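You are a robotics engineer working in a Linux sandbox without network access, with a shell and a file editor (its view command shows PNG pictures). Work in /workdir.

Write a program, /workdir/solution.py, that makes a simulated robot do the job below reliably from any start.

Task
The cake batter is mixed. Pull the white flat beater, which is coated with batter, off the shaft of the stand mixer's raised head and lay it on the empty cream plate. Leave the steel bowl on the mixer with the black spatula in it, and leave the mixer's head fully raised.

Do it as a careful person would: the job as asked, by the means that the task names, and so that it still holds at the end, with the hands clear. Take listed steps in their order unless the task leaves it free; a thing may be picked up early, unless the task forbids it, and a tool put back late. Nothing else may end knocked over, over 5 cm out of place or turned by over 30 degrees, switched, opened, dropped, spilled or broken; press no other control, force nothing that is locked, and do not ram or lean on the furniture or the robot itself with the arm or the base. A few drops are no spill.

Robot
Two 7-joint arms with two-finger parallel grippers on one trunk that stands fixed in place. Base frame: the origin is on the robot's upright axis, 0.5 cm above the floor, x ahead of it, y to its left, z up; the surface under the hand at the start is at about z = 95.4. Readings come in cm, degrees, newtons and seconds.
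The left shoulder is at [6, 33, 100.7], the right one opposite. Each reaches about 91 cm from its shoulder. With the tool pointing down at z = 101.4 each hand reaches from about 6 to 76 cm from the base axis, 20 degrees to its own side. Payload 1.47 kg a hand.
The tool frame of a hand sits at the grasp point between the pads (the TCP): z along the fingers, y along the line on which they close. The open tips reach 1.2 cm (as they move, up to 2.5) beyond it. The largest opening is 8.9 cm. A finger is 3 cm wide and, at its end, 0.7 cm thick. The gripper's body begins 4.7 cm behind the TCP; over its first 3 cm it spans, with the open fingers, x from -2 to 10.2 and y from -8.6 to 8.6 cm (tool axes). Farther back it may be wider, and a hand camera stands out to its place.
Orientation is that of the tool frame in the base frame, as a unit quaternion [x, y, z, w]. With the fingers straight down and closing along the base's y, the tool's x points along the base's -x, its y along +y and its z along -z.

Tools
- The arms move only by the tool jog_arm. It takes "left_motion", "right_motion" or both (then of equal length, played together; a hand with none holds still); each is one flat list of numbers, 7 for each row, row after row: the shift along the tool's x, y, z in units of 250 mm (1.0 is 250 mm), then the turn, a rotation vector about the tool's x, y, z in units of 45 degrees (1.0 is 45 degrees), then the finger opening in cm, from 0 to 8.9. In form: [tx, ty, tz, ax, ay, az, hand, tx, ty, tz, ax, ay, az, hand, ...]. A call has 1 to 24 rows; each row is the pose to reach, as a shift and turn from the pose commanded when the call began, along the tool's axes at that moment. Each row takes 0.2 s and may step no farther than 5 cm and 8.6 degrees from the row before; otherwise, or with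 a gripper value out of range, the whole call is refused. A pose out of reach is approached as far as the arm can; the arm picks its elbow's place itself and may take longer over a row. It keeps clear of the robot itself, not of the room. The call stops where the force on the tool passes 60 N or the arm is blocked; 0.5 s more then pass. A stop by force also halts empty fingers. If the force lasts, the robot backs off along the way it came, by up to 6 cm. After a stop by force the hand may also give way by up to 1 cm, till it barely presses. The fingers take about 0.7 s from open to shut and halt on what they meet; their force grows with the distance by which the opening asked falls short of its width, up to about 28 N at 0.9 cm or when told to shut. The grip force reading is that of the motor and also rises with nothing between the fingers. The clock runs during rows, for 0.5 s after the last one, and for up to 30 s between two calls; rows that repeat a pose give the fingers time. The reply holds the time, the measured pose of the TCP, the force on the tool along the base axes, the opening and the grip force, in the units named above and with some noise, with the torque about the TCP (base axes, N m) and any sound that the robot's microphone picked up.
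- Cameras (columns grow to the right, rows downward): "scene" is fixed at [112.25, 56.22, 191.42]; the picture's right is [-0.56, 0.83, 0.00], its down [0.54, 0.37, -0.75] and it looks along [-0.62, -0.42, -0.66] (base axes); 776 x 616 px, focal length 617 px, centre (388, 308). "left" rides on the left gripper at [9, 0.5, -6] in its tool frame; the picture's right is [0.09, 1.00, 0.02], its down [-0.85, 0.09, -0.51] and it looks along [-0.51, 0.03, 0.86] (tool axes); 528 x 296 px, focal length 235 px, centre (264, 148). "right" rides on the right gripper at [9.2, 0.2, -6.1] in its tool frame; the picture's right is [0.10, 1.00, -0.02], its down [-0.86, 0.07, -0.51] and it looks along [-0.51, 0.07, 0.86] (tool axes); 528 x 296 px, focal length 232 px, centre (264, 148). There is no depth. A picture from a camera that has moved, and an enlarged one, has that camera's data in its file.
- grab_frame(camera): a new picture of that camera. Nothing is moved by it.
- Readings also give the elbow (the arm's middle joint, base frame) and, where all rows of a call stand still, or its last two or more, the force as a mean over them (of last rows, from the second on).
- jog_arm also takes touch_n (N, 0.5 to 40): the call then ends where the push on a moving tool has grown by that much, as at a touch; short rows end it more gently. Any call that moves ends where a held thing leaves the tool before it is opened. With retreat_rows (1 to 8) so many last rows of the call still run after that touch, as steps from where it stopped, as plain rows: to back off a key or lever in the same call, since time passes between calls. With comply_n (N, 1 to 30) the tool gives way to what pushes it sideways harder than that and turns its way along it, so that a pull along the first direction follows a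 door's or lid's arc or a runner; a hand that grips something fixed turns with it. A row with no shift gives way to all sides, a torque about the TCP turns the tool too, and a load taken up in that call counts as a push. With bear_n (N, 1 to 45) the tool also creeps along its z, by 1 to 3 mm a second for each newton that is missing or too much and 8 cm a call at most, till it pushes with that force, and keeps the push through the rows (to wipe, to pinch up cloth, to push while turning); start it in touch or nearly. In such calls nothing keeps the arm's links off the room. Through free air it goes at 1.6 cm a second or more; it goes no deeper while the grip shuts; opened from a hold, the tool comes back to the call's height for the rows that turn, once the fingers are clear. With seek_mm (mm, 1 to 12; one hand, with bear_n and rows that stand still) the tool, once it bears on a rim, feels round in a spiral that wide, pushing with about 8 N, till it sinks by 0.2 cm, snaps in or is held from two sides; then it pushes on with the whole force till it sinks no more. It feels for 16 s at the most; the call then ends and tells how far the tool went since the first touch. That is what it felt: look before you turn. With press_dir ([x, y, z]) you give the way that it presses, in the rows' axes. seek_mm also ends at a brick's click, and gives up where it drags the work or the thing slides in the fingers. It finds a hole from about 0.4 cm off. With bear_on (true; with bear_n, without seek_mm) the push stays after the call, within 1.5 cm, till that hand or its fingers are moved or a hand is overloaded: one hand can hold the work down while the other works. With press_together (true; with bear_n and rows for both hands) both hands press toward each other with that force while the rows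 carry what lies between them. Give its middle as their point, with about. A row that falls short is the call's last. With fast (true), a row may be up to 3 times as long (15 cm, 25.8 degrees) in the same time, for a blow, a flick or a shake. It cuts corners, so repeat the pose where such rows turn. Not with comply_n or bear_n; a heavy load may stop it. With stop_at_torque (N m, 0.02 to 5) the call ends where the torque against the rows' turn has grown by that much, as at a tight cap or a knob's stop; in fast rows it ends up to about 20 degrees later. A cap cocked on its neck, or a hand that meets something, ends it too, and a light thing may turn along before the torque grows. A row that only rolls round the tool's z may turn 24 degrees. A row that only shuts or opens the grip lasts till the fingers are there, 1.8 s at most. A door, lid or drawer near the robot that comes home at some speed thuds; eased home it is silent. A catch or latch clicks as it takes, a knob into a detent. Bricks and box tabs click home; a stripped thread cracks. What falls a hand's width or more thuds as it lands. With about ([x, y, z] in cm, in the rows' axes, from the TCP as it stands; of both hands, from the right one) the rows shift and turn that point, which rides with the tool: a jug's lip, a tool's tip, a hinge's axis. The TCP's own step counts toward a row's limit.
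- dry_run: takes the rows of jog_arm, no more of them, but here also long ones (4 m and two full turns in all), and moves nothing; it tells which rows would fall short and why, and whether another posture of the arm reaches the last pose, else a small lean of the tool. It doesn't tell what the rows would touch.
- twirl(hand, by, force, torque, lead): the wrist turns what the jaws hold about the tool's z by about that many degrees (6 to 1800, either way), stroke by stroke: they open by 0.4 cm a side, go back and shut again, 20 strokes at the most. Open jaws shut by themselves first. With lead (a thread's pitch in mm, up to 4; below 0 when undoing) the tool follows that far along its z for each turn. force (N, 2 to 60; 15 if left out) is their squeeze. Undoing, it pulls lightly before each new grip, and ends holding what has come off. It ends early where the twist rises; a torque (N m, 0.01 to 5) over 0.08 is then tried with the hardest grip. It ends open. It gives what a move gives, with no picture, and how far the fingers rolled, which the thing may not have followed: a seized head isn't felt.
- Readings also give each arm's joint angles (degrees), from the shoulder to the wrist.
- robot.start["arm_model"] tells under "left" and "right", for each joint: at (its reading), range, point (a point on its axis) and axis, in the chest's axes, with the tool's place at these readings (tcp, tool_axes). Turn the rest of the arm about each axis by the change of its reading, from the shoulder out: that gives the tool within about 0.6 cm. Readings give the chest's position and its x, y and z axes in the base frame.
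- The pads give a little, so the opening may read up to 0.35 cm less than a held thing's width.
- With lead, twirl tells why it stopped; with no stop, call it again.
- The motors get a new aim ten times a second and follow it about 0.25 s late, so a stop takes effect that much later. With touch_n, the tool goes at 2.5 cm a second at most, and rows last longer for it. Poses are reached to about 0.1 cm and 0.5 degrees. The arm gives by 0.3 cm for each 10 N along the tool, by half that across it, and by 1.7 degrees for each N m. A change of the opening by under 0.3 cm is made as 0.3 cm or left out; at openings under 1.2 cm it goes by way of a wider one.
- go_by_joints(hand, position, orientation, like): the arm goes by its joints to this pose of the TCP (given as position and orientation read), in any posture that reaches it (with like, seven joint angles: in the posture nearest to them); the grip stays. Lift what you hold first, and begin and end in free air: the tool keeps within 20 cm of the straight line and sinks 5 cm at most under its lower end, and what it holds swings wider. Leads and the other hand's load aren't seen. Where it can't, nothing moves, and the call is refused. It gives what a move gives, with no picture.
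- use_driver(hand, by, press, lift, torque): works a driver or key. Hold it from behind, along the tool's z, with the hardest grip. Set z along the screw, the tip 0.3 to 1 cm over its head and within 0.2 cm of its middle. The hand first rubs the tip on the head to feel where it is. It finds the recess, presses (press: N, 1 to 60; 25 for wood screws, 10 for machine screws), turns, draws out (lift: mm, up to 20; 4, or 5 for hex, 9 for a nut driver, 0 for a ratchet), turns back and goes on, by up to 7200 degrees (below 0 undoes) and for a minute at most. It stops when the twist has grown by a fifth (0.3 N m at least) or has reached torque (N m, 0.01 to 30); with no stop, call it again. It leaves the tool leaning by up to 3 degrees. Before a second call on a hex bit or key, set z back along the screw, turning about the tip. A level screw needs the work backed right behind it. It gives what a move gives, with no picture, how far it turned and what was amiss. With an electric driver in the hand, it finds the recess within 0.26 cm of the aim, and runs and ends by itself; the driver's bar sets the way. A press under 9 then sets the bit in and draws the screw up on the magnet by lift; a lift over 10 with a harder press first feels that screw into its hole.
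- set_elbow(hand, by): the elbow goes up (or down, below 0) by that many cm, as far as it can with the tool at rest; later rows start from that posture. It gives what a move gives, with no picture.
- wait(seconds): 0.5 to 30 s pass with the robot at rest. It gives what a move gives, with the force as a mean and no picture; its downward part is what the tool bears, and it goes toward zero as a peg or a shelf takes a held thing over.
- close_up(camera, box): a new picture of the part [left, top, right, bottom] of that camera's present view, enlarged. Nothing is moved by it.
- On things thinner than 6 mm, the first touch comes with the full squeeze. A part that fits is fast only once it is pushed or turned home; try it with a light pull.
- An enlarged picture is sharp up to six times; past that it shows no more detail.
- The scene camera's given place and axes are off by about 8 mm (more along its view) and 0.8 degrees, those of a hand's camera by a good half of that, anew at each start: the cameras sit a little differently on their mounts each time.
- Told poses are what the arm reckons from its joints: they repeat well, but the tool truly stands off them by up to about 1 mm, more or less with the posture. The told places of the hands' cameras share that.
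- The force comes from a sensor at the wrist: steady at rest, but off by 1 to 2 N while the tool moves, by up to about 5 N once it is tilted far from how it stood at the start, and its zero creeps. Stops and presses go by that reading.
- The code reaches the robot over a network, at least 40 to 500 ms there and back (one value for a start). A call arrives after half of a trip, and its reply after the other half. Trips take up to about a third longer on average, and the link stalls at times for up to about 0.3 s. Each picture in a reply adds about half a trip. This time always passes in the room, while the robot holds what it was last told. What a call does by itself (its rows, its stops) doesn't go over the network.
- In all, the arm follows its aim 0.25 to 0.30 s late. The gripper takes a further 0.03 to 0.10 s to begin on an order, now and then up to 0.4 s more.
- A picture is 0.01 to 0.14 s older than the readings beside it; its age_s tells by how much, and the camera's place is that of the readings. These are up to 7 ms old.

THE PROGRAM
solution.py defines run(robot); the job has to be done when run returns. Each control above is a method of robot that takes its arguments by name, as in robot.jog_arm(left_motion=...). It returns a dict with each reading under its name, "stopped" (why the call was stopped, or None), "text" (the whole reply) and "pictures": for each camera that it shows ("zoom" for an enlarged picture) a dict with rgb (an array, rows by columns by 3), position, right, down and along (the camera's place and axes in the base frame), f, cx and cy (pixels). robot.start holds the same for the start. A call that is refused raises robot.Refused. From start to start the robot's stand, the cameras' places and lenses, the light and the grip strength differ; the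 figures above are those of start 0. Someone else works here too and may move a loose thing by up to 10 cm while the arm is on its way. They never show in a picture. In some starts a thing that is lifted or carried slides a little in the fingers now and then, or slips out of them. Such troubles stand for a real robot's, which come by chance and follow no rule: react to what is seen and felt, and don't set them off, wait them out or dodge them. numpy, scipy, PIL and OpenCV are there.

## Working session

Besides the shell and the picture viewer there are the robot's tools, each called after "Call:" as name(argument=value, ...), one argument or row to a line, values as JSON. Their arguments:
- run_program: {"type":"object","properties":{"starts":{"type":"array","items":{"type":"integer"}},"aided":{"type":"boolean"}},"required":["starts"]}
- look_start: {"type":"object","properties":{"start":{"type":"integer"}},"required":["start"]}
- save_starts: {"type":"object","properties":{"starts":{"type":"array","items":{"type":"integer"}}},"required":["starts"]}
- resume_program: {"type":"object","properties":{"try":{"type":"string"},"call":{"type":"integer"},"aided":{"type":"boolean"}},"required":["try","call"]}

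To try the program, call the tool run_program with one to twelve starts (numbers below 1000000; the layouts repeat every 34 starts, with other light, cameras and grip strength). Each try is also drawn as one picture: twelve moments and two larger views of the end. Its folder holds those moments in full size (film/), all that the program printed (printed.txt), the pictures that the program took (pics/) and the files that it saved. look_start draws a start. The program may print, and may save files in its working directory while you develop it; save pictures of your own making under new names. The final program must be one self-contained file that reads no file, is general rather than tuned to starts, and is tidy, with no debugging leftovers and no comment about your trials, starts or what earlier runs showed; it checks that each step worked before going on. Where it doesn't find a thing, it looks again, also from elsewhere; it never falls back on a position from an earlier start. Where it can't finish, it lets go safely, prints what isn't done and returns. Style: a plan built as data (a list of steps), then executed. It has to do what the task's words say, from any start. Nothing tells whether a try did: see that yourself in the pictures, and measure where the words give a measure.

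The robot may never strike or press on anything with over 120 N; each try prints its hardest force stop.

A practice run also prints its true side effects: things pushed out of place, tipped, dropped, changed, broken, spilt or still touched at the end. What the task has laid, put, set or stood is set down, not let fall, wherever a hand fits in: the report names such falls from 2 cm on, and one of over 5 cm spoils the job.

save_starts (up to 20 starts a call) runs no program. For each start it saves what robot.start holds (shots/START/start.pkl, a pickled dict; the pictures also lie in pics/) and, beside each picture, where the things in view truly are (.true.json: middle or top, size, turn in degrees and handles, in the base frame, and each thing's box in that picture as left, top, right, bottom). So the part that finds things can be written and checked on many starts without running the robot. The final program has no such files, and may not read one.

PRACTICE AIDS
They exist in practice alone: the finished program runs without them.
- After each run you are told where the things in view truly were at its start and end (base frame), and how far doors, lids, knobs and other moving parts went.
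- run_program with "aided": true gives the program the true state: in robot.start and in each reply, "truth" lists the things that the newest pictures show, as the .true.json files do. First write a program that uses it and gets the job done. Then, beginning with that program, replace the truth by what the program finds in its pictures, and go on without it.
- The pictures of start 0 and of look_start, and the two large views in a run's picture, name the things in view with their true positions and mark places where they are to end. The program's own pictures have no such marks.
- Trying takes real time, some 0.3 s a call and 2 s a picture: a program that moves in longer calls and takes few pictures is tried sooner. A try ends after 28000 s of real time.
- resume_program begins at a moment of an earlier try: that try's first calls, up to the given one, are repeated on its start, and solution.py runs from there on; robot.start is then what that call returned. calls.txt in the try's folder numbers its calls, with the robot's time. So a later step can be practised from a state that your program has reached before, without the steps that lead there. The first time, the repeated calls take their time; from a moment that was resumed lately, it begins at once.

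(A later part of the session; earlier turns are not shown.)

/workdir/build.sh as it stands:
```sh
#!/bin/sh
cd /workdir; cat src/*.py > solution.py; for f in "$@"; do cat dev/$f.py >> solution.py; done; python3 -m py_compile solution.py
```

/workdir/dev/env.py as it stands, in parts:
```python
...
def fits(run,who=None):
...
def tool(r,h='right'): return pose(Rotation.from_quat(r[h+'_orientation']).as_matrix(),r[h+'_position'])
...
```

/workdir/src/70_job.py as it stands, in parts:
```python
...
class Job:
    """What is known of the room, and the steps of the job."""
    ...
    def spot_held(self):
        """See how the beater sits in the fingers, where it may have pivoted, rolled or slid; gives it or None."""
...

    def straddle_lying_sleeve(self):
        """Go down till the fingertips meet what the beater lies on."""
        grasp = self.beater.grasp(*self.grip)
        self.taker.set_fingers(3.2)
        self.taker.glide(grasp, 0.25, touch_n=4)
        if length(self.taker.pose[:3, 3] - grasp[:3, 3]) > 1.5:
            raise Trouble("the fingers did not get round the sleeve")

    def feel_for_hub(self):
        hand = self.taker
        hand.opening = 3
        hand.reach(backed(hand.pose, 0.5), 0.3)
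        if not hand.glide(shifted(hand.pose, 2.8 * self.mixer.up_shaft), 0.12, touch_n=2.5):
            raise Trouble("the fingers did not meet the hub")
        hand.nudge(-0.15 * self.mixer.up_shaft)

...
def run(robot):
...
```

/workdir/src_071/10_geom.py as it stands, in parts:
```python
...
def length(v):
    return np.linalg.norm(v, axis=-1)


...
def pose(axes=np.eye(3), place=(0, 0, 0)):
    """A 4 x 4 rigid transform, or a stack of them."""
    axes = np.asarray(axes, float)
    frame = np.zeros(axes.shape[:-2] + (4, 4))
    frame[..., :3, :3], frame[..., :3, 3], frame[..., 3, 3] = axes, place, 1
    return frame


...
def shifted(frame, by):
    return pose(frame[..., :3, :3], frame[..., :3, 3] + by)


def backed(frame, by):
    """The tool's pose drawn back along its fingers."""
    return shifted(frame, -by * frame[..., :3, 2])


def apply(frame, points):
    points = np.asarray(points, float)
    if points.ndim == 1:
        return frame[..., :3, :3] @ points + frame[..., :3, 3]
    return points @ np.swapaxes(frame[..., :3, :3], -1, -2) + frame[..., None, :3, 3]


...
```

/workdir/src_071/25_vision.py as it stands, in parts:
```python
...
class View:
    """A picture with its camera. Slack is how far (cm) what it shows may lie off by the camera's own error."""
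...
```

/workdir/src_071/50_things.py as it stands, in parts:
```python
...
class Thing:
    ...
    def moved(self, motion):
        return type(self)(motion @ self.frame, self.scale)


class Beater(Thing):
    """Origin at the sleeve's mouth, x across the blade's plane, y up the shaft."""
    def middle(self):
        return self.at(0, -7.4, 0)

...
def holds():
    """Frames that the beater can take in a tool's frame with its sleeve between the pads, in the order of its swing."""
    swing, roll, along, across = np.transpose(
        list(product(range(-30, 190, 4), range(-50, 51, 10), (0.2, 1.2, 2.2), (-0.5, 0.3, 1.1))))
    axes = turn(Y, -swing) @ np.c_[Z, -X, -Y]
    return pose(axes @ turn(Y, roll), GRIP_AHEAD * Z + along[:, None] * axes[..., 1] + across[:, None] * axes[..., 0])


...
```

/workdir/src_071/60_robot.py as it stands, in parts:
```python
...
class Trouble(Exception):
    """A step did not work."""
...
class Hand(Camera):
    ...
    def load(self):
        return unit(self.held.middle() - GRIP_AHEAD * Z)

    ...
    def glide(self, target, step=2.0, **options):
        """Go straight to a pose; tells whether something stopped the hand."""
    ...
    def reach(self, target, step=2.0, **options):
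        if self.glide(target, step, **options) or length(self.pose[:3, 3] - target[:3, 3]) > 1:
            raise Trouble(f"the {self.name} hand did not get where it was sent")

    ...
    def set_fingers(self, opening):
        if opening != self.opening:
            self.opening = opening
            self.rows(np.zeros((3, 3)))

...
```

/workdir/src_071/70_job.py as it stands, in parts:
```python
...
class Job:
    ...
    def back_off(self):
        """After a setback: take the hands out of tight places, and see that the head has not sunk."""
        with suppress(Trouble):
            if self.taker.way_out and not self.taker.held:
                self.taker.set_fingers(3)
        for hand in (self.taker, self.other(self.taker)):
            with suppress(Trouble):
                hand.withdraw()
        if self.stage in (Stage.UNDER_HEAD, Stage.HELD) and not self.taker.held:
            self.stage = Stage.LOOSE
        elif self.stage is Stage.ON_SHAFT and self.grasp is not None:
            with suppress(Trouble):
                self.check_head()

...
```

Call:
resume_program(
  try="071_start10233",
  call=90,
  aided=true,
)

```text
start 10233: the program ran to its end; ended at 402 s after 216 calls; force stops 0; side effects: none; picture: runs/075_start10233/film.png
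truly, at the start (base frame, cm): flat beater middle [67.6, 20.9, 128.6], turned 50.0 degrees; cream side plate middle [73.4, -15.2, 100.3], turned 12.0 degrees; mixer head middle [67.0, 39.9, 132.0], turned to 57.0 degrees (shut 0.0, open 57.0); beater shaft middle [67.4, 27.9, 133.1], turned to -0.0 degrees (shut 0.0, open 360.0); mixer gear hub middle [67.4, 28.9, 135.7], turned to -0.0 degrees (shut 0.0, open 360.0); striped dish cloth middle [52.7, 53.8, 98.4], its own corners [[59.4, 45.3, 98.2], [59.6, 45.9, 98.3], [59.3, 46.0, 98.5], [58.7, 45.6, 98.7]], 26% lying open; rubber spatula middle [64.9, 12.8, 115.8], turned -109.0 degrees; wire whisk middle [63.2, -41.7, 100.8], turned 75.0 degrees; stand mixer middle [67.3, 29.4, 110.5], turned 92.0 degrees; steel mixing bowl middle [67.7, 19.4, 110.9], turned 84.0 degrees; plastic chopping board middle [64.4, -21.9, 98.7], turned 85.0 degrees; vanilla bottle cap middle [55.5, -67.5, 117.0], turned 149.0 degrees; mixer speed dial middle [74.6, 41.0, 133.8], turned to -0.0 degrees (shut 0.0, open 180.0); vanilla bottle middle [55.5, -67.5, 107.7], turned 149.0 degrees
truly, at the end (base frame, cm): flat beater middle [73.2, -15.4, 100.6], turned 32.0 degrees; cream side plate middle [73.3, -15.2, 100.3], turned 13.0 degrees; rubber spatula middle [64.9, 12.8, 115.8], turned -109.0 degrees; beater shaft middle [67.4, 27.9, 133.1], turned to 3.3 degrees (shut 0.0, open 360.0); mixer gear hub middle [67.4, 28.9, 135.7], turned to 1.4 degrees (shut 0.0, open 360.0); steel mixing bowl middle [67.7, 19.4, 110.9], turned 84.0 degrees; plastic chopping board middle [64.4, -21.9, 98.7], turned 85.0 degrees; wire whisk middle [63.2, -41.7, 100.8], turned 75.0 degrees; mixer head middle [67.0, 39.9, 132.0], turned to 57.0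 degrees (shut 0.0, open 57.0); vanilla bottle cap middle [55.5, -67.5, 117.0], turned 149.0 degrees; stand mixer middle [67.3, 29.4, 110.5], turned 92.0 degrees; mixer speed dial middle [74.6, 41.0, 133.8], turned to 0.0 degrees (shut 0.0, open 180.0)
truly, parts that move: mixer head turns from 0 (shut) to 57 (open) degrees: 57 at the start, 57 to 57 on the way, 57 at the end; beater shaft turns from 0 (shut) to 360 (open) degrees: -0 at the start, -0 to 3.3 on the way, 3.3 at the end; mixer gear hub turns from 0 (shut) to 360 (open) degrees: -0 at the start, -0 to 1.4 on the way, 1.4 at the end; mixer speed dial turns from 0 (shut) to 180 (open) degrees: -0 at the start, -0 to -0 on the way, 0 at the end
could not lower the fingers round its sleeve: the fingers did not get round the sleeve
could not lower the fingers round its sleeve: the fingers did not get round the sleeve
could not lower the fingers round its sleeve: the fingers did not get round the sleeve
could not lower the fingers round its sleeve: the fingers did not get round the sleeve
could not lower the fingers round its sleeve: the fingers did not get round the sleeve
done: the beater lies on the plate
```

```bash
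cd /workdir && ./build.sh; grep -vE "^   \. " runs/075_start10233/dev_log.txt | grep -E "IN|FIT|TROUBLE|STEP (lower|reach)|cpu.*\[|stopped" | sed -E 's/ M \[[^]]*\]//' | cut -c1-175 | head -90
```

```text
  FIT calibrate [0.78 0.77] [-0.16  0.45  0.66]
  FIT measure_beater [0.   0.41] [ 37.2    2.84 -18.81] tilt -0.1 yaw 125.6
  FIT likely_lyings [0.7  0.72] [ 0.29 -0.22 -0.35] tilt 1.2 yaw -0.2
  FIT measure_beater [0.77 0.79] [ 1.21 -0.59 -0.26] tilt 0.7 yaw 0.5
  FIT measure_beater [0.79 0.79] [ 1.22 -0.53 -0.32] tilt 0.7 yaw 0.5
  cpu 0.2 [174.08  26.3 ]
STEP reach for it t 165.8
  FIT calibrate [0.77 0.76 0.87] [-0.16  0.45  0.67]
  FIT measure_beater [0.65] [ 0.39 -0.24 -0.05] tilt 0.7 yaw 0.5
    39 r [71.15, -11.19, 107.45] F [-0.5, 0.1, 0.0] w 4.24 0.0 IN [5.3 0.1 4.2] g [0.4 0.  0.9]
  FIT measure_beater [0.64 0.5 ] [ 0.16 -0.07 -0.02] tilt 0.7 yaw 0.5
    42 r [71.43, -10.76, 106.19] F [-0.5, 0.4, -0.2] w 4.24 0.1 IN [5.2 0.  2.9] g [0.4 0.  0.9]
STEP lower the fingers round its sleeve t 179.4
    44 r [71.43, -10.77, 106.21] F [-0.4, 0.3, -0.2] w 3.25 0.0 IN [5.2 0.  3. ] g [0.4 0.  0.9]
    45 r [72.25, -10.15, 104.1] F [-0.4, 0.3, 0.0] w 3.25 0.0 IN [ 5.4 -0.1  0.6] g [0.4 0.  0.9] stopped in row 12 (right hand): the force on the tool change
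  TROUBLE the fingers did not get round the sleeve
    46 r [72.24, -10.14, 104.17] F [-0.3, 0.3, -0.1] w 2.93 0.0 IN [ 5.4 -0.1  0.7] g [0.4 0.  0.9]
    47 r [71.13, -11.21, 107.46] F [-0.5, 0.3, 0.0] w 2.93 0.1 IN [5.4 0.  4.2] g [0.4 0.  0.9]
  FIT measure_beater [0.74 0.76] [ 0.55 -0.69  0.15] tilt 1.0 yaw 1.2
  cpu 0.1 [173.69  25.98]
STEP reach for it t 200.0
  FIT calibrate [0.76 0.77 0.87 0.87] [-0.16  0.44  0.68]
  FIT measure_beater [0.66] [ 0.36 -0.25  0.01] tilt 1.0 yaw 1.2
    64 r [70.99, -11.23, 107.5] F [-0.4, 0.3, 0.4] w 4.2 0.0 IN [5.2 0.1 4.3] g [0.4 0.  0.9]
  FIT measure_beater [0.65 0.52] [ 0.18 -0.13  0.02] tilt 1.0 yaw 1.2
    67 r [71.42, -10.88, 106.47] F [0.0, 0.0, -0.1] w 4.2 0.0 IN [5.3 0.1 3.2] g [0.4 0.  0.9]
STEP lower the fingers round its sleeve t 211.1
    69 r [71.4, -10.85, 106.45] F [-0.5, 0.0, -0.1] w 3.19 0.1 IN [5.3 0.  3.2] g [0.4 0.  0.9]
    70 r [72.05, -10.31, 104.59] F [-0.1, 0.3, 0.5] w 3.19 0.1 IN [ 5.2 -0.   1.2] g [0.4 0.  0.9] stopped in row 12 (right hand): the force on the tool change
  TROUBLE the fingers did not get round the sleeve
    71 r [72.03, -10.3, 104.59] F [-0.3, 0.8, 2.3] w 2.93 0.6 IN [ 5.1 -0.1  1.2] g [0.4 0.  0.9]
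    72 r [70.94, -11.31, 107.37] F [-0.4, 0.2, -0.2] w 2.89 0.0 IN [5.  0.  4.3] g [0.4 0.  0.9]
  FIT measure_beater [0.75 0.76] [ 0.57 -0.66  0.14] tilt 1.2 yaw 1.1
  cpu 0.1 [173.72  25.82]
STEP reach for it t 231.5
  FIT calibrate [0.76 0.84 0.86 0.84] [-0.18  0.43  0.69]
  FIT measure_beater [0.67] [ 0.38 -0.21 -0.07] tilt 1.2 yaw 1.1
    89 r [71.09, -11.25, 107.56] F [-0.4, 0.4, 0.2] w 4.24 0.1 IN [5.3 0.  4.4] g [0.4 0.  0.9]
  FIT measure_beater [0.65 0.51] [ 0.19 -0.06 -0.04] tilt 1.2 yaw 1.1
    92 r [71.59, -10.82, 106.43] F [-0.4, 0.3, 0.1] w 4.24 0.0 IN [5.4 0.1 3.1] g [0.4 0.  0.9]
STEP lower the fingers round its sleeve t 244.0
    94 r [71.58, -10.81, 106.41] F [-0.4, 0.3, -0.1] w 3.25 0.1 IN [5.4 0.1 3.1] g [0.4 0.  0.9]
    95 r [72.38, -10.28, 104.29] F [-0.5, 0.3, -0.1] w 3.25 0.1 IN [5.4 0.1 0.8] g [0.4 0.  0.9] stopped in row 12 (right hand): the force on the tool change
  TROUBLE the fingers did not get round the sleeve
    96 r [72.38, -10.28, 104.28] F [-0.4, 0.1, -0.2] w 2.93 0.1 IN [5.4 0.1 0.8] g [0.4 0.  0.9]
    97 r [71.03, -11.29, 107.54] F [-0.4, 0.3, 0.1] w 2.96 0.0 IN [5.2 0.  4.4] g [0.4 0.  0.9]
  FIT measure_beater [0.75 0.76] [ 0.58 -0.72  0.14] tilt 1.1 yaw 1.2
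  cpu 0.1 [173.71  25.95]
STEP reach for it t 264.2
  FIT calibrate [0.86 0.87 0.84 0.88] [-0.17  0.43  0.69]
  FIT measure_beater [0.67] [ 0.37 -0.26 -0.07] tilt 1.1 yaw 1.2
    114 r [71.14, -11.2, 107.46] F [-0.4, 0.4, 0.1] w 4.24 0.1 IN [5.3 0.1 4.3] g [0.4 0.  0.9]
  FIT measure_beater [0.65 0.51] [ 0.18 -0.08 -0.05] tilt 1.1 yaw 1.2
    117 r [71.56, -10.86, 106.39] F [-0.4, 0.2, -0.2] w 4.24 0.0 IN [5.3 0.1 3.1] g [0.4 0.  0.9]
STEP lower the fingers round its sleeve t 275.4
    119 r [71.55, -10.87, 106.41] F [-0.4, 0.3, -0.1] w 3.25 0.1 IN [5.3 0.1 3.1] g [0.4 0.  0.9]
    120 r [72.29, -10.38, 104.59] F [0.3, 0.9, 1.0] w 3.25 0.6 IN [5.2 0.1 1.2] g [0.4 0.  0.9] stopped in row 12 (right hand): the force on the tool change
  TROUBLE the fingers did not get round the sleeve
    121 r [72.23, -10.33, 104.58] F [0.2, 0.6, 2.4] w 2.96 0.1 IN [ 5.2 -0.1  1.2] g [0.4 0.  0.9]
    122 r [71.13, -11.39, 107.39] F [-0.2, 0.3, -0.1] w 2.93 0.0 IN [5.  0.1 4.3] g [0.4 0.  0.9]
  FIT measure_beater [0.75 0.75] [ 0.62 -0.71  0.18] tilt 1.2 yaw 1.4
  cpu 0.1 [173.74  25.82]
STEP reach for it t 295.1
  FIT calibrate [0.87 0.84 0.88 0.87] [-0.17  0.43  0.69]
  FIT measure_beater [0.68] [ 0.38 -0.27 -0.06] tilt 1.2 yaw 1.4
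    139 r [71.22, -11.24, 107.54] F [-0.4, 0.3, 0.2] w 4.24 0.0 IN [5.2 0.1 4.4] g [0.4 0.  0.9]
  FIT measure_beater [0.66 0.52] [ 0.16 -0.08 -0.03] tilt 1.2 yaw 1.5
    142 r [71.78, -10.79, 106.36] F [-0.4, 0.3, 0.0] w 4.24 0.1 IN [5.4 0.  3. ] g [0.4 0.  0.9]
STEP lower the fingers round its sleeve t 306.3
    144 r [71.78, -10.79, 106.37] F [-0.5, 0.2, -0.1] w 3.25 0.0 IN [5.4 0.  3. ] g [0.4 0.  0.9]
    145 r [72.65, -10.17, 103.74] F [-0.5, 0.3, -0.2] w 3.25 0.1 IN [5.4 0.  0.1] g [0.4 0.  0.9] stopped in row 14 (right hand): the force on the tool change
  TROUBLE the fingers did not get round the sleeve
    146 r [72.65, -10.15, 103.77] F [-0.4, 0.2, -0.2] w 2.93 0.0 IN [5.4 0.  0.2] g [0.4 0.  0.9]
    147 r [71.23, -11.21, 107.48] F [-0.1, 0.3, 0.1] w 2.93 0.1 IN [5.3 0.  4.3] g [0.4 0.  0.9]
  FIT measure_beater [0.76 0.76] [ 0.6  -0.69  0.19] tilt 1.1 yaw 0.8
  cpu 0.1 [173.76  25.94]
STEP reach for it t 326.8
  FIT calibrate [0.84 0.88 0.87 0.87] [-0.17  0.43  0.68]
  FIT measure_beater [0.68] [ 0.39 -0.24 -0.05] tilt 1.1 yaw 0.8
    164 r [71.21, -11.35, 107.52] F [-0.2, 0.2, 0.0] w 4.16 0.0 IN [5.2 0.1 4.4] g [0.4 0.  0.9]
  FIT measure_beater [0.65 0.52] [ 0.18 -0.06 -0.03] tilt 1.1 yaw 0.9
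    167 r [71.61, -10.89, 106.46] F [-0.3, 0.2, 0.1] w 4.16 0.1 IN [5.4 0.  3.1] g [0.4 0.  0.9]
STEP lower the fingers round its sleeve t 338.1
    169 r [71.61, -10.91, 106.42] F [-0.3, 0.2, -0.1] w 3.15 0.1 IN [5.4 0.1 3.1] g [0.4 0.  0.9]
    170 r [72.8, -9.97, 102.93] F [-0.4, 0.4, -0.1] w 3.15 0.0 IN [ 5.3 -0.  -0.7] g [0.4 0.  0.9] stopped in row 18 (right hand): the force on the tool change
    171 r [72.82, -10.01, 103.0] F [-0.2, 0.3, 0.2] w 2.03 20.8 IN [ 5.3  0.1 -0.6] g [0.4 0.  0.9]
  cpu 0.0 [173.76  25.94]
    172 r [72.84, -10.0, 112.0] F [-0.5, 0.4, -2.3] w 2.03 20.9 IN [ 6.1 -0.   2.2] g [0.4 0.  0.9]
  FIT measure_held [0.36 0.41 0.12] [-0.23  0.32 -0.02] tilt -2.7 yaw -1.7
  FIT   pitch 2 roll 11 grip at [ 1.48 -1.87  0.44]
```

View /workdir/runs/075_start10233/film.png

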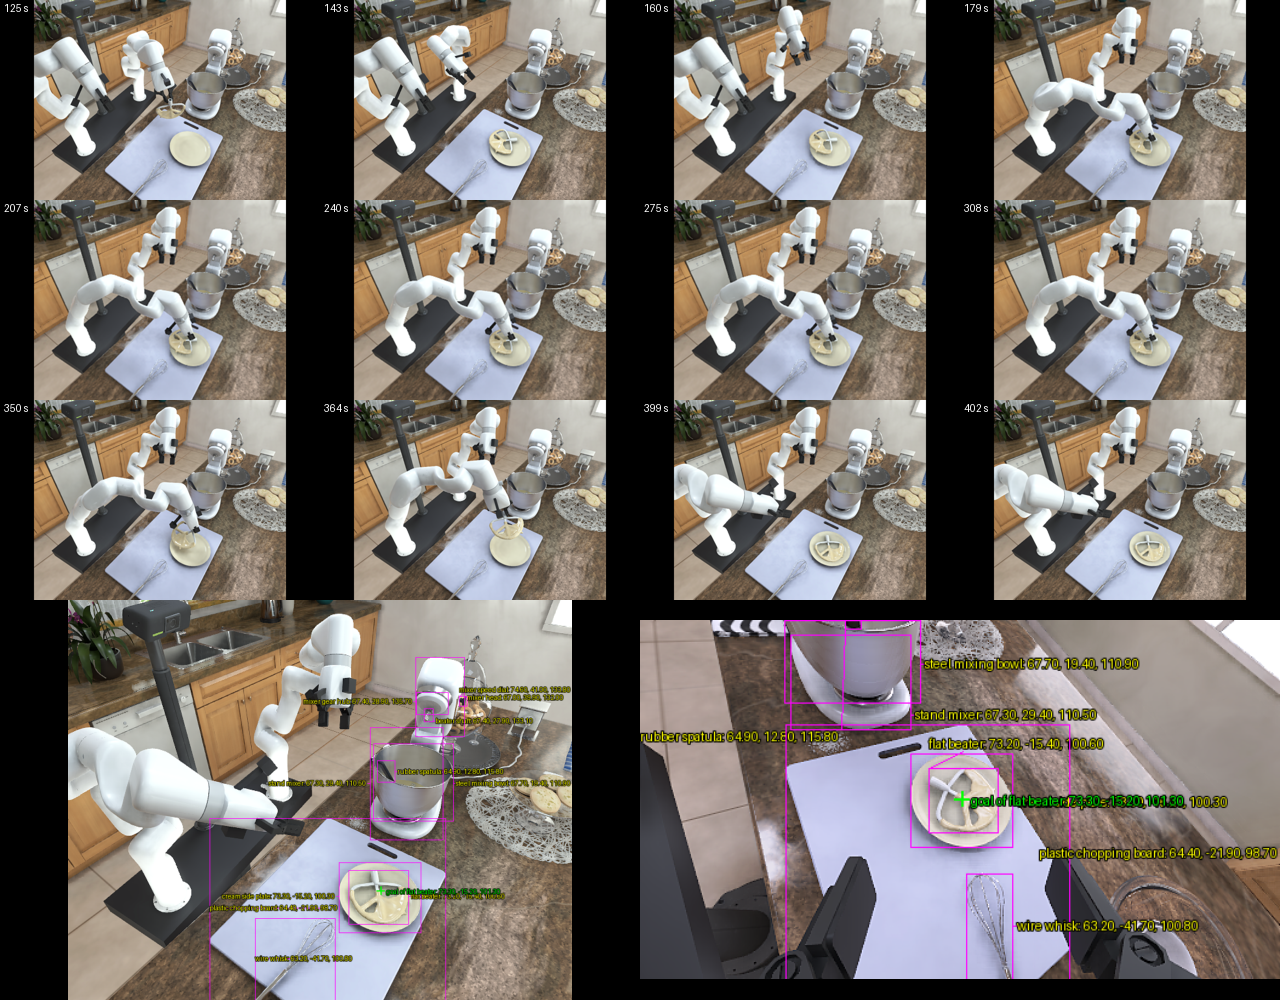

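```bash
cd /workdir && python - <<'E'
p='src/70_job.py'; s=open(p).read()
a=s.index('    def straddle_lying_sleeve'); b=s.index('    def feel_for_hub')
s=s[:a]+'''    def straddle_lying_sleeve(self):
        """Go down till the fingertips meet what the beater lies on; nearer to its mouth if they meet its shoulders."""
        hand = self.taker
        hand.set_fingers(3.2)
        for along in (0, 0.35, 0.7):
            grasp = shifted(self.beater.grasp(*self.grip), along * self.beater.frame[:3, 1])
            hand.reach(backed(grasp, 4), 0.5)
            hand.glide(grasp, 0.25, touch_n=4)
            if length(hand.pose[:3, 3] - grasp[:3, 3]) < 1.5:
                return
        raise Trouble("the fingers did not get round the sleeve")

'''+s[b:]
open(p,'w').write(s)
E
sed -i 's/Stage.LOOSE/Stage.FALLEN/' dev/res2.py; ./build.sh wrap res5; cat dev/inject.py
```

```text
# ======== fault injection
import os
_rng = np.random.default_rng()
_start = int(os.getcwd().split('start')[-1]) if 'start' in os.getcwd() else None
MODE = MODES.get(_start, MODES.get(None))
dlog('TROUBLE? MODE', MODE, os.getcwd())
def once(name, before=None, after=None, instead=None):
    k = [s.name for s in PLAN].index(name); act = PLAN[k].action; st = []
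    def f(job):
        first = not st; st.append(1)
        if first and instead: return instead(job)
        if first and before: before(job)
        act(job)
        if first and after: after(job)
    PLAN[k] = PLAN[k]._replace(action=f)
def _drop(job, far):
    h = job.taker
    d = unit((h.arm.points[0] - job.plate.place) * (1, 1, 0)) @ turn(Z, _rng.uniform(-35, 35)) * far
    h.glide(shifted(h.pose, d))
    dlog('TROUBLE? DROP', d)
    h.set_fingers(6); h.set_fingers(0)
if MODE == 'drop': once('carry the beater to the plate', after=lambda j: _drop(j, _rng.uniform(14, 20)))
if MODE == 'rim': once('carry the beater to the plate', after=lambda j: _drop(j, _rng.uniform(7, 11)))
if MODE == 'on': once('carry the beater to the plate', after=lambda j: _drop(j, 0.1))
if MODE == 'plate':
    def f(job): job.plate = job.plate.moved(pose(place=turn(Z, _rng.uniform(130, 270)) @ X * 9))
    once('carry the beater to the plate', before=f)
if MODE == 'head': once("steady the mixer's head", instead=lambda j: None)
if MODE == 'sunk':
    once("steady the mixer's head", instead=lambda j: None); once('ease the beater out of its seat', instead=lambda j: None)
    def f(job):
        for _ in range(30):
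            if job.draw(0.2)[1] > 2.5: break
        raise Trouble('injected')
    once("pull the beater off", instead=f)
if MODE == 'giveup':
    def f(job): raise Trouble('injected')
    k = [s.name for s in PLAN].index('see how the beater is held'); PLAN[k] = PLAN[k]._replace(action=f)
```

Call:
resume_program(
  try="071_start10233",
  call=90,
  aided=true,
)

```text
start 10233: the program ran to its end; ended at 637 s after 393 calls; force stops 0; side effects: none; picture: runs/076_start10233/film.png
truly, at the start (base frame, cm): flat beater middle [67.6, 20.9, 128.6], turned 50.0 degrees; cream side plate middle [73.4, -15.2, 100.3], turned 12.0 degrees; mixer head middle [67.0, 39.9, 132.0], turned to 57.0 degrees (shut 0.0, open 57.0); beater shaft middle [67.4, 27.9, 133.1], turned to -0.0 degrees (shut 0.0, open 360.0); mixer gear hub middle [67.4, 28.9, 135.7], turned to -0.0 degrees (shut 0.0, open 360.0); striped dish cloth middle [52.7, 53.8, 98.4], its own corners [[59.4, 45.3, 98.2], [59.6, 45.9, 98.3], [59.3, 46.0, 98.5], [58.7, 45.6, 98.7]], 26% lying open; rubber spatula middle [64.9, 12.8, 115.8], turned -109.0 degrees; wire whisk middle [63.2, -41.7, 100.8], turned 75.0 degrees; stand mixer middle [67.3, 29.4, 110.5], turned 92.0 degrees; steel mixing bowl middle [67.7, 19.4, 110.9], turned 84.0 degrees; plastic chopping board middle [64.4, -21.9, 98.7], turned 85.0 degrees; vanilla bottle cap middle [55.5, -67.5, 117.0], turned 149.0 degrees; mixer speed dial middle [74.6, 41.0, 133.8], turned to -0.0 degrees (shut 0.0, open 180.0); vanilla bottle middle [55.5, -67.5, 107.7], turned 149.0 degrees
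truly, at the end (base frame, cm): flat beater middle [58.7, -17.3, 100.8], turned 168.0 degrees; cream side plate middle [74.2, -15.2, 100.3], turned 9.0 degrees; plastic chopping board middle [64.4, -21.9, 98.7], turned 85.0 degrees; rubber spatula middle [64.9, 12.8, 115.8], turned -109.0 degrees; wire whisk middle [63.2, -41.7, 100.8], turned 75.0 degrees; beater shaft middle [67.4, 27.9, 133.1], turned to 3.3 degrees (shut 0.0, open 360.0); mixer gear hub middle [67.4, 28.9, 135.7], turned to 1.4 degrees (shut 0.0, open 360.0); steel mixing bowl middle [67.7, 19.4, 110.9], turned 84.0 degrees; mixer head middle [67.0, 39.9, 132.0], turned to 57.0 degrees (shut 0.0, open 57.0); vanilla bottle cap middle [55.5, -67.5, 117.0], turned 149.0 degrees; stand mixer middle [67.3, 29.4, 110.5], turned 92.0 degrees; vanilla bottle middle [55.5, -67.5, 107.7], turned 149.0 degrees; mixer speed dial middle [74.6, 41.0, 133.8], turned to 0.0 degrees (shut 0.0, open 180.0)
truly, parts that move: mixer head turns from 0 (shut) to 57 (open) degrees: 57 at the start, 57 to 57 on the way, 57 at the end; beater shaft turns from 0 (shut) to 360 (open) degrees: -0 at the start, -0 to 3.3 on the way, 3.3 at the end; mixer gear hub turns from 0 (shut) to 360 (open) degrees: -0 at the start, -0 to 1.4 on the way, 1.4 at the end; mixer speed dial turns from 0 (shut) to 180 (open) degrees: -0 at the start, -0 to -0 on the way, 0 at the end
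could not pick the beater up: the beater slipped out of the fingers
could not lower it onto the plate: the beater met something on its way down
could not line it up: the beater was lost from sight
could not line it up: the beater was lost from sight
could not line it up: the beater was lost from sight
could not line it up: the beater was lost from sight
could not line it up: the beater was lost from sight
could not line it up: the beater was lost from sight
not done: the beater is set down, but was not seen on the plate
```

```bash
cd /workdir && ./build.sh; grep -vE "^   \. " runs/076_start10233/dev_log.txt | grep -E "IN|FIT (measure| )|TROUBLE|STEP (lower|reach|pick|carry|line|grip)|cpu.*\[|stopped" | sed -E 's/ M \[[^]]*\]//; s/stopped in row.*/STOP/' | cut -c1-150 | head -84
```

```text
  FIT measure_beater [0.   0.25] [-33.85  35.49  17.8 ] tilt 22.7 yaw 100.0
  FIT measure_beater [0.78 0.79] [ 1.22 -0.56 -0.26] tilt 0.7 yaw 0.5
  FIT measure_beater [0.79 0.8 ] [ 1.25 -0.54 -0.32] tilt 0.8 yaw 0.5
  cpu 0.2 [174.14  26.25]
STEP reach for it t 163.7
  FIT measure_beater [0.66] [ 0.38 -0.21 -0.07] tilt 0.8 yaw 0.5
    39 r [70.98, -11.15, 107.41] F [-0.4, 0.4, -0.1] w 4.24 0.1 IN [ 5.2 -0.   4.3] g [0.4 0.  0.9]
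  FIT measure_beater [0.65 0.51] [ 0.17 -0.08 -0.03] tilt 0.8 yaw 0.5
    42 r [71.46, -10.79, 106.34] F [-0.5, 0.3, -0.5] w 4.24 0.0 IN [5.3 0.1 3. ] g [0.4 0.  0.9]
STEP lower the fingers round its sleeve t 175.1
    44 r [71.46, -10.77, 106.39] F [-0.4, 0.3, -0.1] w 3.25 0.0 IN [5.3 0.  3.1] g [0.4 0.  0.9]
    45 r [71.69, -10.74, 105.89] F [-0.4, 0.4, 0.0] w 3.25 0.0 IN [5.3 0.2 2.5] g [0.4 0.  0.9]
    46 r [72.51, -10.07, 103.47] F [0.0, 0.5, -0.4] w 3.25 0.1 IN [ 5.3  0.1 -0.1] g [0.4 0.  0.9] STOP
STEP grip the sleeve again t 180.9
    47 r [72.51, -10.06, 103.49] F [-0.1, 0.7, 0.3] w 1.96 20.7 IN [ 5.4 -0.  -0.1] g [0.4 0.  0.9]
  cpu 0.0 [174.14  26.25]
STEP pick the beater up t 182.8
    48 r [72.51, -10.04, 109.41] F [-0.5, 0.4, 0.1] w 0.0 15.6 IN [ 6.7 -0.8  6. ] g [0.4 0.  0.9] STOP
  TROUBLE the beater slipped out of the fingers
    49 r [72.52, -10.03, 109.42] F [-0.3, 0.3, -0.1] w 8.87 0.0 IN [ 6.5 -1.2  6.2] g [0.4 0.  0.9]
  FIT measure_beater [0.74 0.74] [ 0.95 -0.11  0.17] tilt 2.6 yaw 0.6
  FIT measure_beater [0.75 0.74] [ 1.05 -0.16  0.26] tilt 2.2 yaw 0.8
  cpu 0.1 [172.62  22.84]
STEP reach for it t 209.9
  FIT measure_beater [0.65] [ 0.29 -0.24 -0.02] tilt 2.2 yaw 0.8
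    82 r [72.98, -11.17, 107.45] F [-0.2, 0.2, -0.2] w 4.16 0.1 IN [ 5.4 -0.   4.5] g [0.4 0.  0.9]
  FIT measure_beater [0.65 0.53] [ 0.18 -0.17 -0.02] tilt 2.2 yaw 0.8
    85 r [73.36, -10.94, 106.4] F [-0.8, 0.1, -0.2] w 4.16 0.1 IN [5.3 0.1 3.4] g [0.4 0.  0.9]
STEP lower the fingers round its sleeve t 230.4
    87 r [73.35, -10.96, 106.38] F [-0.5, 0.2, -0.2] w 3.15 0.0 IN [5.3 0.1 3.4] g [0.4 0.  0.9]
    88 r [73.48, -10.77, 105.91] F [-0.2, 0.4, 0.0] w 3.15 0.0 IN [ 5.3 -0.   2.9] g [0.4 0.  0.9]
    89 r [74.63, -9.96, 102.87] F [-0.1, 0.2, 0.5] w 3.15 0.1 IN [ 5.4 -1.  -0.2] g [0.4 0.  0.9] STOP
STEP grip the sleeve again t 236.8
    90 r [74.63, -10.03, 102.93] F [0.3, -1.0, 1.4] w 2.13 20.9 IN [ 5.4 -0.7 -0.2] g [0.4 0.  0.9]
  cpu 0.0 [172.62  22.84]
STEP pick the beater up t 238.3
    91 r [74.62, -9.89, 111.89] F [-0.5, 0.7, -2.4] w 1.96 20.9 IN [ 5.6 -0.1  4.3] g [0.4 0.  0.9]
  FIT measure_held [0.37 0.42 0.1 ] [ 0.22  0.16 -0.11] tilt -1.8 yaw -179.4
  FIT   pitch -15 roll 14 grip at [-1.94 -1.34  0.5 ]
STEP carry the beater to the plate t 242.6
STEP line it up t 260.1
  FIT measure_held [0.36 0.49 0.2 ] [-0.05 -0.13  0.43] tilt -0.5 yaw -178.3
  FIT   pitch -18 roll 15 grip at [-1.47 -1.07  0.15]
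STEP lower it onto the plate t 261.3
    114 r [65.23, -17.36, 115.42] F [-0.3, 0.2, -2.3] w 1.96 21.0 IN [-4.7 -0.   8. ] g [-0.3 -0.2  0.9] STOP
    115 r [65.22, -17.35, 115.4] F [-0.4, 0.3, -1.9] w 1.96 21.0 IN [-4.6  0.   8. ] g [-0.3 -0.2  0.9] STOP
  TROUBLE the beater met something on its way down
    116 r [63.79, -17.01, 121.56] F [-0.1, 0.3, -2.4] w 1.96 20.9 IN [-4.6 -0.   8. ] g [-0.3 -0.3  0.9]
  TROUBLE? held not seen
  FIT measure_held [ 0.05  0.25 -0.02] [-6.36 -8.71  1.85] tilt -65.3 yaw -164.2
  FIT   pitch -18 roll 15 grip at [-1.47 -1.07  0.15]
STEP carry the beater to the plate t 272.9
STEP line it up t 279.8
  TROUBLE? held not seen
  FIT measure_held [ 0.07  0.23 -0.07] [-6.32 -8.75  1.84] tilt -68.9 yaw -163.9
  FIT   pitch -18 roll 15 grip at [-1.47 -1.07  0.15]
  TROUBLE? held not seen
  FIT measure_held [ 0.07  0.12 -0.08] [-6.32 -8.74  1.83] tilt -68.9 yaw -163.9
  FIT   pitch -18 roll 15 grip at [-1.47 -1.07  0.15]
  FIT measure_held [0.24 0.16 0.14] [-1.44  2.91  0.49] tilt 5.3 yaw 172.9
  FIT   pitch -103 roll 21 grip at [-1.24 -2.6   0.52]
  TROUBLE? held not seen
  FIT measure_held [0.03 0.07 0.06] [-1.46  3.04  0.5 ] tilt 4.0 yaw 172.2
  FIT   pitch -103 roll 21 grip at [-1.24 -2.6   0.52]
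  TROUBLE? held not seen
  FIT measure_held [0.03 0.02 0.06] [-1.46  3.04  0.5 ] tilt 4.0 yaw 172.2
  FIT   pitch -103 roll 21 grip at [-1.24 -2.6   0.52]
  TROUBLE? held not seen
  FIT measure_held [0.04 0.08 0.06] [-1.46  3.04  0.5 ] tilt 4.0 yaw 172.2
  FIT   pitch -103 roll 21 grip at [-1.24 -2.6   0.52]
  TROUBLE? held not seen
  FIT measure_held [0.03 0.03 0.06] [-1.46  3.04  0.5 ] tilt 4.0 yaw 172.2
  FIT   pitch -103 roll 21 grip at [-1.24 -2.6   0.52]
  TROUBLE the beater was lost from sight
  TROUBLE? held not seen
  FIT measure_held [0.03 0.02 0.06] [-1.46  3.04  0.5 ] tilt 4.0 yaw 172.2
  FIT   pitch -103 roll 21 grip at [-1.24 -2.6   0.52]
STEP carry the beater to the plate t 342.5
STEP line it up t 350.4
  TROUBLE? held not seen
  FIT measure_held [0.03 0.03 0.06] [-1.46  3.04  0.5 ] tilt 4.0 yaw 172.2
  FIT   pitch -103 roll 21 grip at [-1.24 -2.6   0.52]
  TROUBLE? held not seen
  FIT measure_held [ 0.03 -0.01  0.06] [-1.46  3.04  0.5 ] tilt 4.0 yaw 172.2
```

View /workdir/runs/076_start10233/film.png

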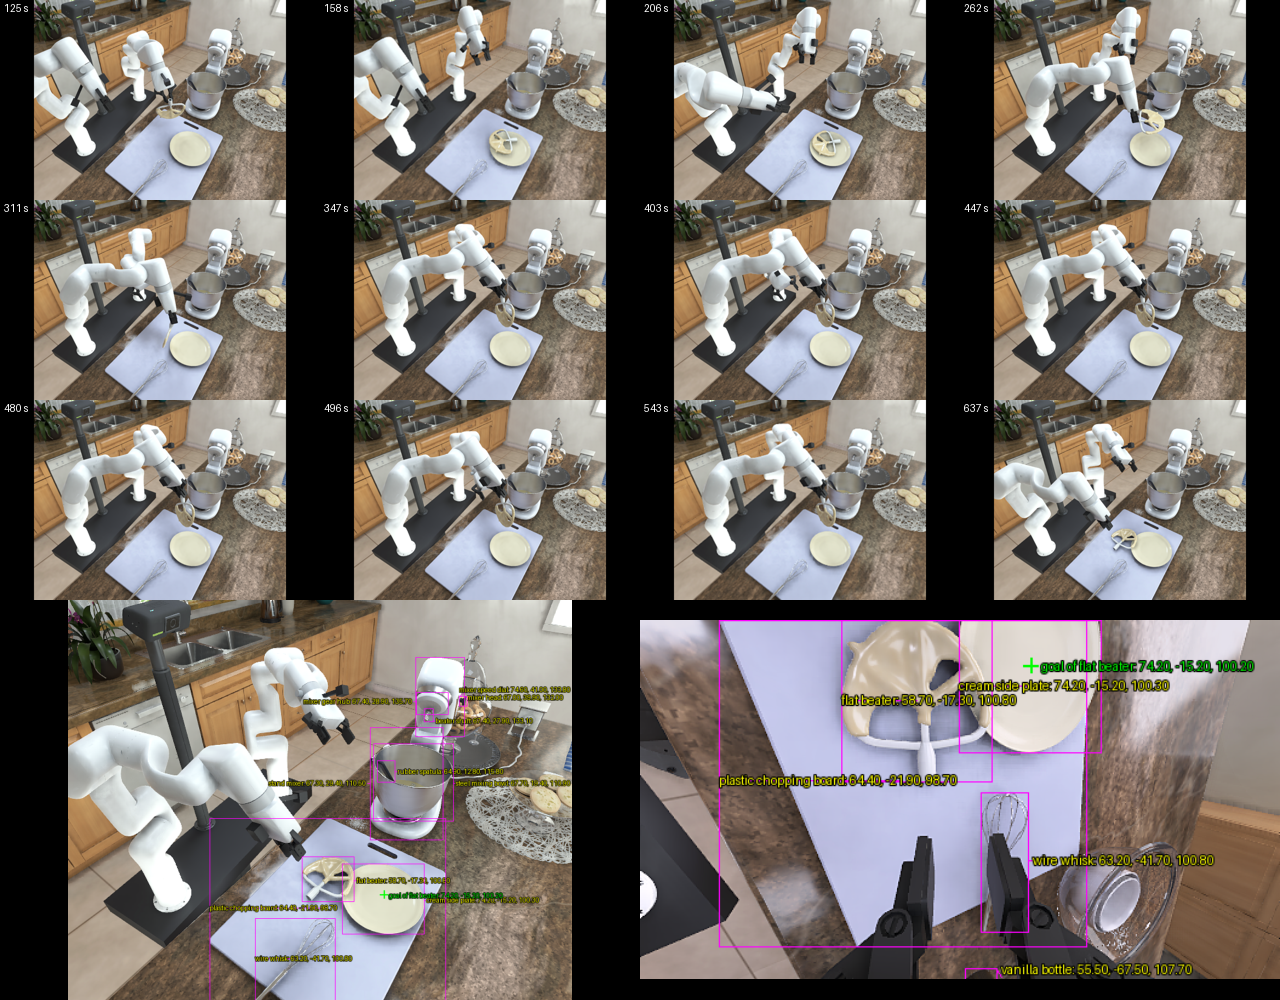

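```bash
cd /workdir && cat dev/env.py; cat > dev/held5.py <<'E'
import sys,glob,pickle,time
sys.path.insert(0,'/workdir/dev')
import os
os.environ['OMP_NUM_THREADS']='1'; os.environ['OPENBLAS_NUM_THREADS']='1'
exec(''.join(open(f).read() for f in sorted(glob.glob('/workdir/%s/*.py'%sys.argv[1]))))
cv2.setNumThreads(1)
np.set_printoptions(precision=1,suppress=True,linewidth=200)
def V(d): return View(dict(rgb=d['rgb'],f=d['f'],cx=d['centre'][0],cy=d['centre'][1],right=d['frame'][:3,0],down=d['frame'][:3,1],along=d['frame'][:3,2],position=d['frame'][:3,3]),d['slack'])
class O: pass
def one(run):
    out=[]
    for f in pickle.load(open(run+'/fits.pkl','rb')):
        if f['who']!='measure_held' or len(f['views'])!=3 or 'flat beater' not in f['T']: continue
        if len(out)>15: break
        r=f['readings']; n=f['taker']; P=pose(Rotation.from_quat(r[n+'_orientation']).as_matrix(),r[n+'_position'])
        vs=[V(v) for v in f['views']]
        j=O(); j.taker=O(); j.taker.pose=P; j.taker.held=Beater(*f['guesses'][0]); j.taker.look=lambda:vs[0]
        o=O(); o.look=lambda:vs[1]; j.other=lambda h:o; j.scene=O(); j.scene.look=lambda *a:vs[2]
        t=time.process_time(); h=Job.spot_held(j); t=time.process_time()-t
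        out.append('-' if h is None else '%.1f'%length(h.moved(P).middle()-f['T']['flat beater']['centre']))
    return run.split('/')[-1]+' '+' '.join(out)+(' (%.1fs)'%t if out else '')
from multiprocessing import Pool
for l in Pool().map(one,[r for a in sys.argv[2:] for r in sorted(glob.glob('/workdir/runs/'+a+'*')) if os.path.exists(r+'/fits.pkl')]): print(l)
E
nproc; python dev/held5.py src 076 075; rm -rf /tmp/srcb src_b; cp -r src src_b; sed -i 's/(0.2, 1.2, 2.2), (-0.5, 0.3, 1.1)/(-0.8, 0.2, 1.2, 2.2), (-1.3, -0.5, 0.3, 1.1)/' src_b/50_things.py; echo wider; python dev/held5.py src_b 076 075
```

```text
import glob,sys
for f in sorted(glob.glob('/workdir/src/*.py')): exec(compile(open(f).read(),f,'exec'))
_keep=dict(globals())
exec(open('/workdir/dev/lib.py').read())
globals().update(_keep)
sys.path.insert(0,'/workdir/dev'); from tab import load,ALL; from mont import mont; from PIL import Image
np.set_printoptions(precision=2,suppress=True,linewidth=160)
def rect(c,o,ex,ey,xr,yr,px=30,grid=1):
    xs=np.arange(xr[0],xr[1],1/px); ys=np.arange(yr[1],yr[0],-1/px)
    P=o+xs[None,:,None]*ex+ys[:,None,None]*ey; uv=(proj(c,P)-0.5).astype(np.float32)
    im=cv2.remap(c['rgb'],uv[...,0],uv[...,1],cv2.INTER_LINEAR); g=im.copy()
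    for x in range(int(xr[0]),int(xr[1])+1):
        if x%grid==0: cv2.line(g,(int((x-xr[0])*px),0),(int((x-xr[0])*px),9999),(255,0,0) if x%(5*grid)==0 else (0,0,255),1)
    for y in range(int(yr[0]),int(yr[1])+1):
        if y%grid==0: cv2.line(g,(0,int((yr[1]-y)*px)),(9999,int((yr[1]-y)*px)),(255,0,0) if y%(5*grid)==0 else (0,0,255),1)
    im=cv2.addWeighted(im,.7,g,.3,0)
    for x in range(int(xr[0]),int(xr[1])+1):
        if x%grid==0: cv2.putText(im,str(x),(int((x-xr[0])*px),im.shape[0]-4),0,0.35,(255,255,0))
    for y in range(int(yr[0]),int(yr[1])+1):
        if y%grid==0: cv2.putText(im,str(y),(0,int((yr[1]-y)*px)),0,0.35,(255,255,0))
    return Image.fromarray(im)
def draw(v,out,F,s,im=None,col=(255,0,0),k=1):
    if im is None: im=cv2.resize(v.rgb,None,fx=k,fy=k,interpolation=cv2.INTER_CUBIC)
    P=apply(F,s*out[:,:3]); n=unit(np.cross(P-v.frame[:3,3],out[:,3:6]@F[:3,:3].T)); sd=np.sign(np.sum(n*(out[:,6:9]@F[:3,:3].T),1,keepdims=True))
    for q in v.project(P+sd*n*s*out[:,9:])*k: cv2.circle(im,tuple(int(x) for x in np.clip(q,-99,9999)),1,col,-1)
    return im
def mkview(d):
    v=View.__new__(View); v.__dict__.update(d); v.fields={}; return v
def fits(run,who=None):
    out=[]
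    for d in sorted(glob.glob(f'/workdir/runs/{run}')):
        try: L=pickle.load(open(d+'/fits.pkl','rb'))
        except Exception: continue
        for f in L:
            if who is None or who in f['who']:
                f['run']=d.split('/')[-1]; f['views']=[mkview(v) for v in f['views']]; out.append(f)
    return out
def tool(r,h='right'): return pose(Rotation.from_quat(r[h+'_orientation']).as_matrix(),r[h+'_position'])
def drawballs(v,C,R,k=2,col=(255,0,0),im=None):
    if im is None: im=cv2.resize(v.rgb,None,fx=k,fy=k,interpolation=cv2.INTER_CUBIC)
    for c,r in zip(C,R):
        d=(c-v.frame[:3,3])@v.frame[:3,2]
        if d>3: cv2.circle(im,tuple(int(x) for x in v.project(c)*k),int(r*v.f/d*k),col,1)
    return im
class Dummy:
    class Refused(Exception): pass
def truejob(s):
    r=Dummy(); r.start,T=load(s); j=Job(r)
    c,M,u,sc=truth_frame(T)
    j.mixer=Mixer(pose(M,c+7.5*sc*u),sc); j.beater=j.mixer.seated; j.head=j.mixer.head
    p=T['cream side plate']; j.plate=Plate(pose(place=[*p['centre'][:2],p['foot_top_z'][1]]),p['size'][0]/21)
    return j,T
2
076_start10233 0.4 0.5 - - - 3.1 - - - - - - - - - - (2.6s)
075_start10233 0.2 0.1 (2.6s)
wider
076_start10233 0.4 0.5 - - - - - - - - - - - - - - (2.7s)
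075_start10233 0.2 0.1 (2.7s)
```

```bash
cd /workdir && cat > /tmp/v.py <<'E'
exec(open('/workdir/dev/env.py').read())
F=fits('076*','measure_held')
W=Image.new('RGB',(1500,3*330))
for row,k in enumerate((2,4,7)):
    f=F[k]; P=tool(f['readings']); b=f['T']['flat beater']
    print(k,apply(np.linalg.inv(P),b['centre']),b['tilt'],b['yaw'],-P[2,:3],f['readings']['right_gripper_width'])
    x=0
    for v in f['views']:
        im=Image.fromarray(v.rgb); im=im.resize((im.width*330//im.height if im.height>400 else 528,330 if im.height>400 else 296)); W.paste(im,(x,row*330)); x+=im.width
W.save('/tmp/m.png')
E
python /tmp/v.py
```

```text
2 [-4.57 -0.02  8.03] 158 105.0 [-0.25 -0.25  0.93] 1.96
4 [-4.59 -0.03  7.97] 159 104.0 [-0.3  -0.26  0.92] 1.96
7 [-4.64 -0.03  8.09] 143 152.0 [-0.19 -0.54  0.82] 1.96
```

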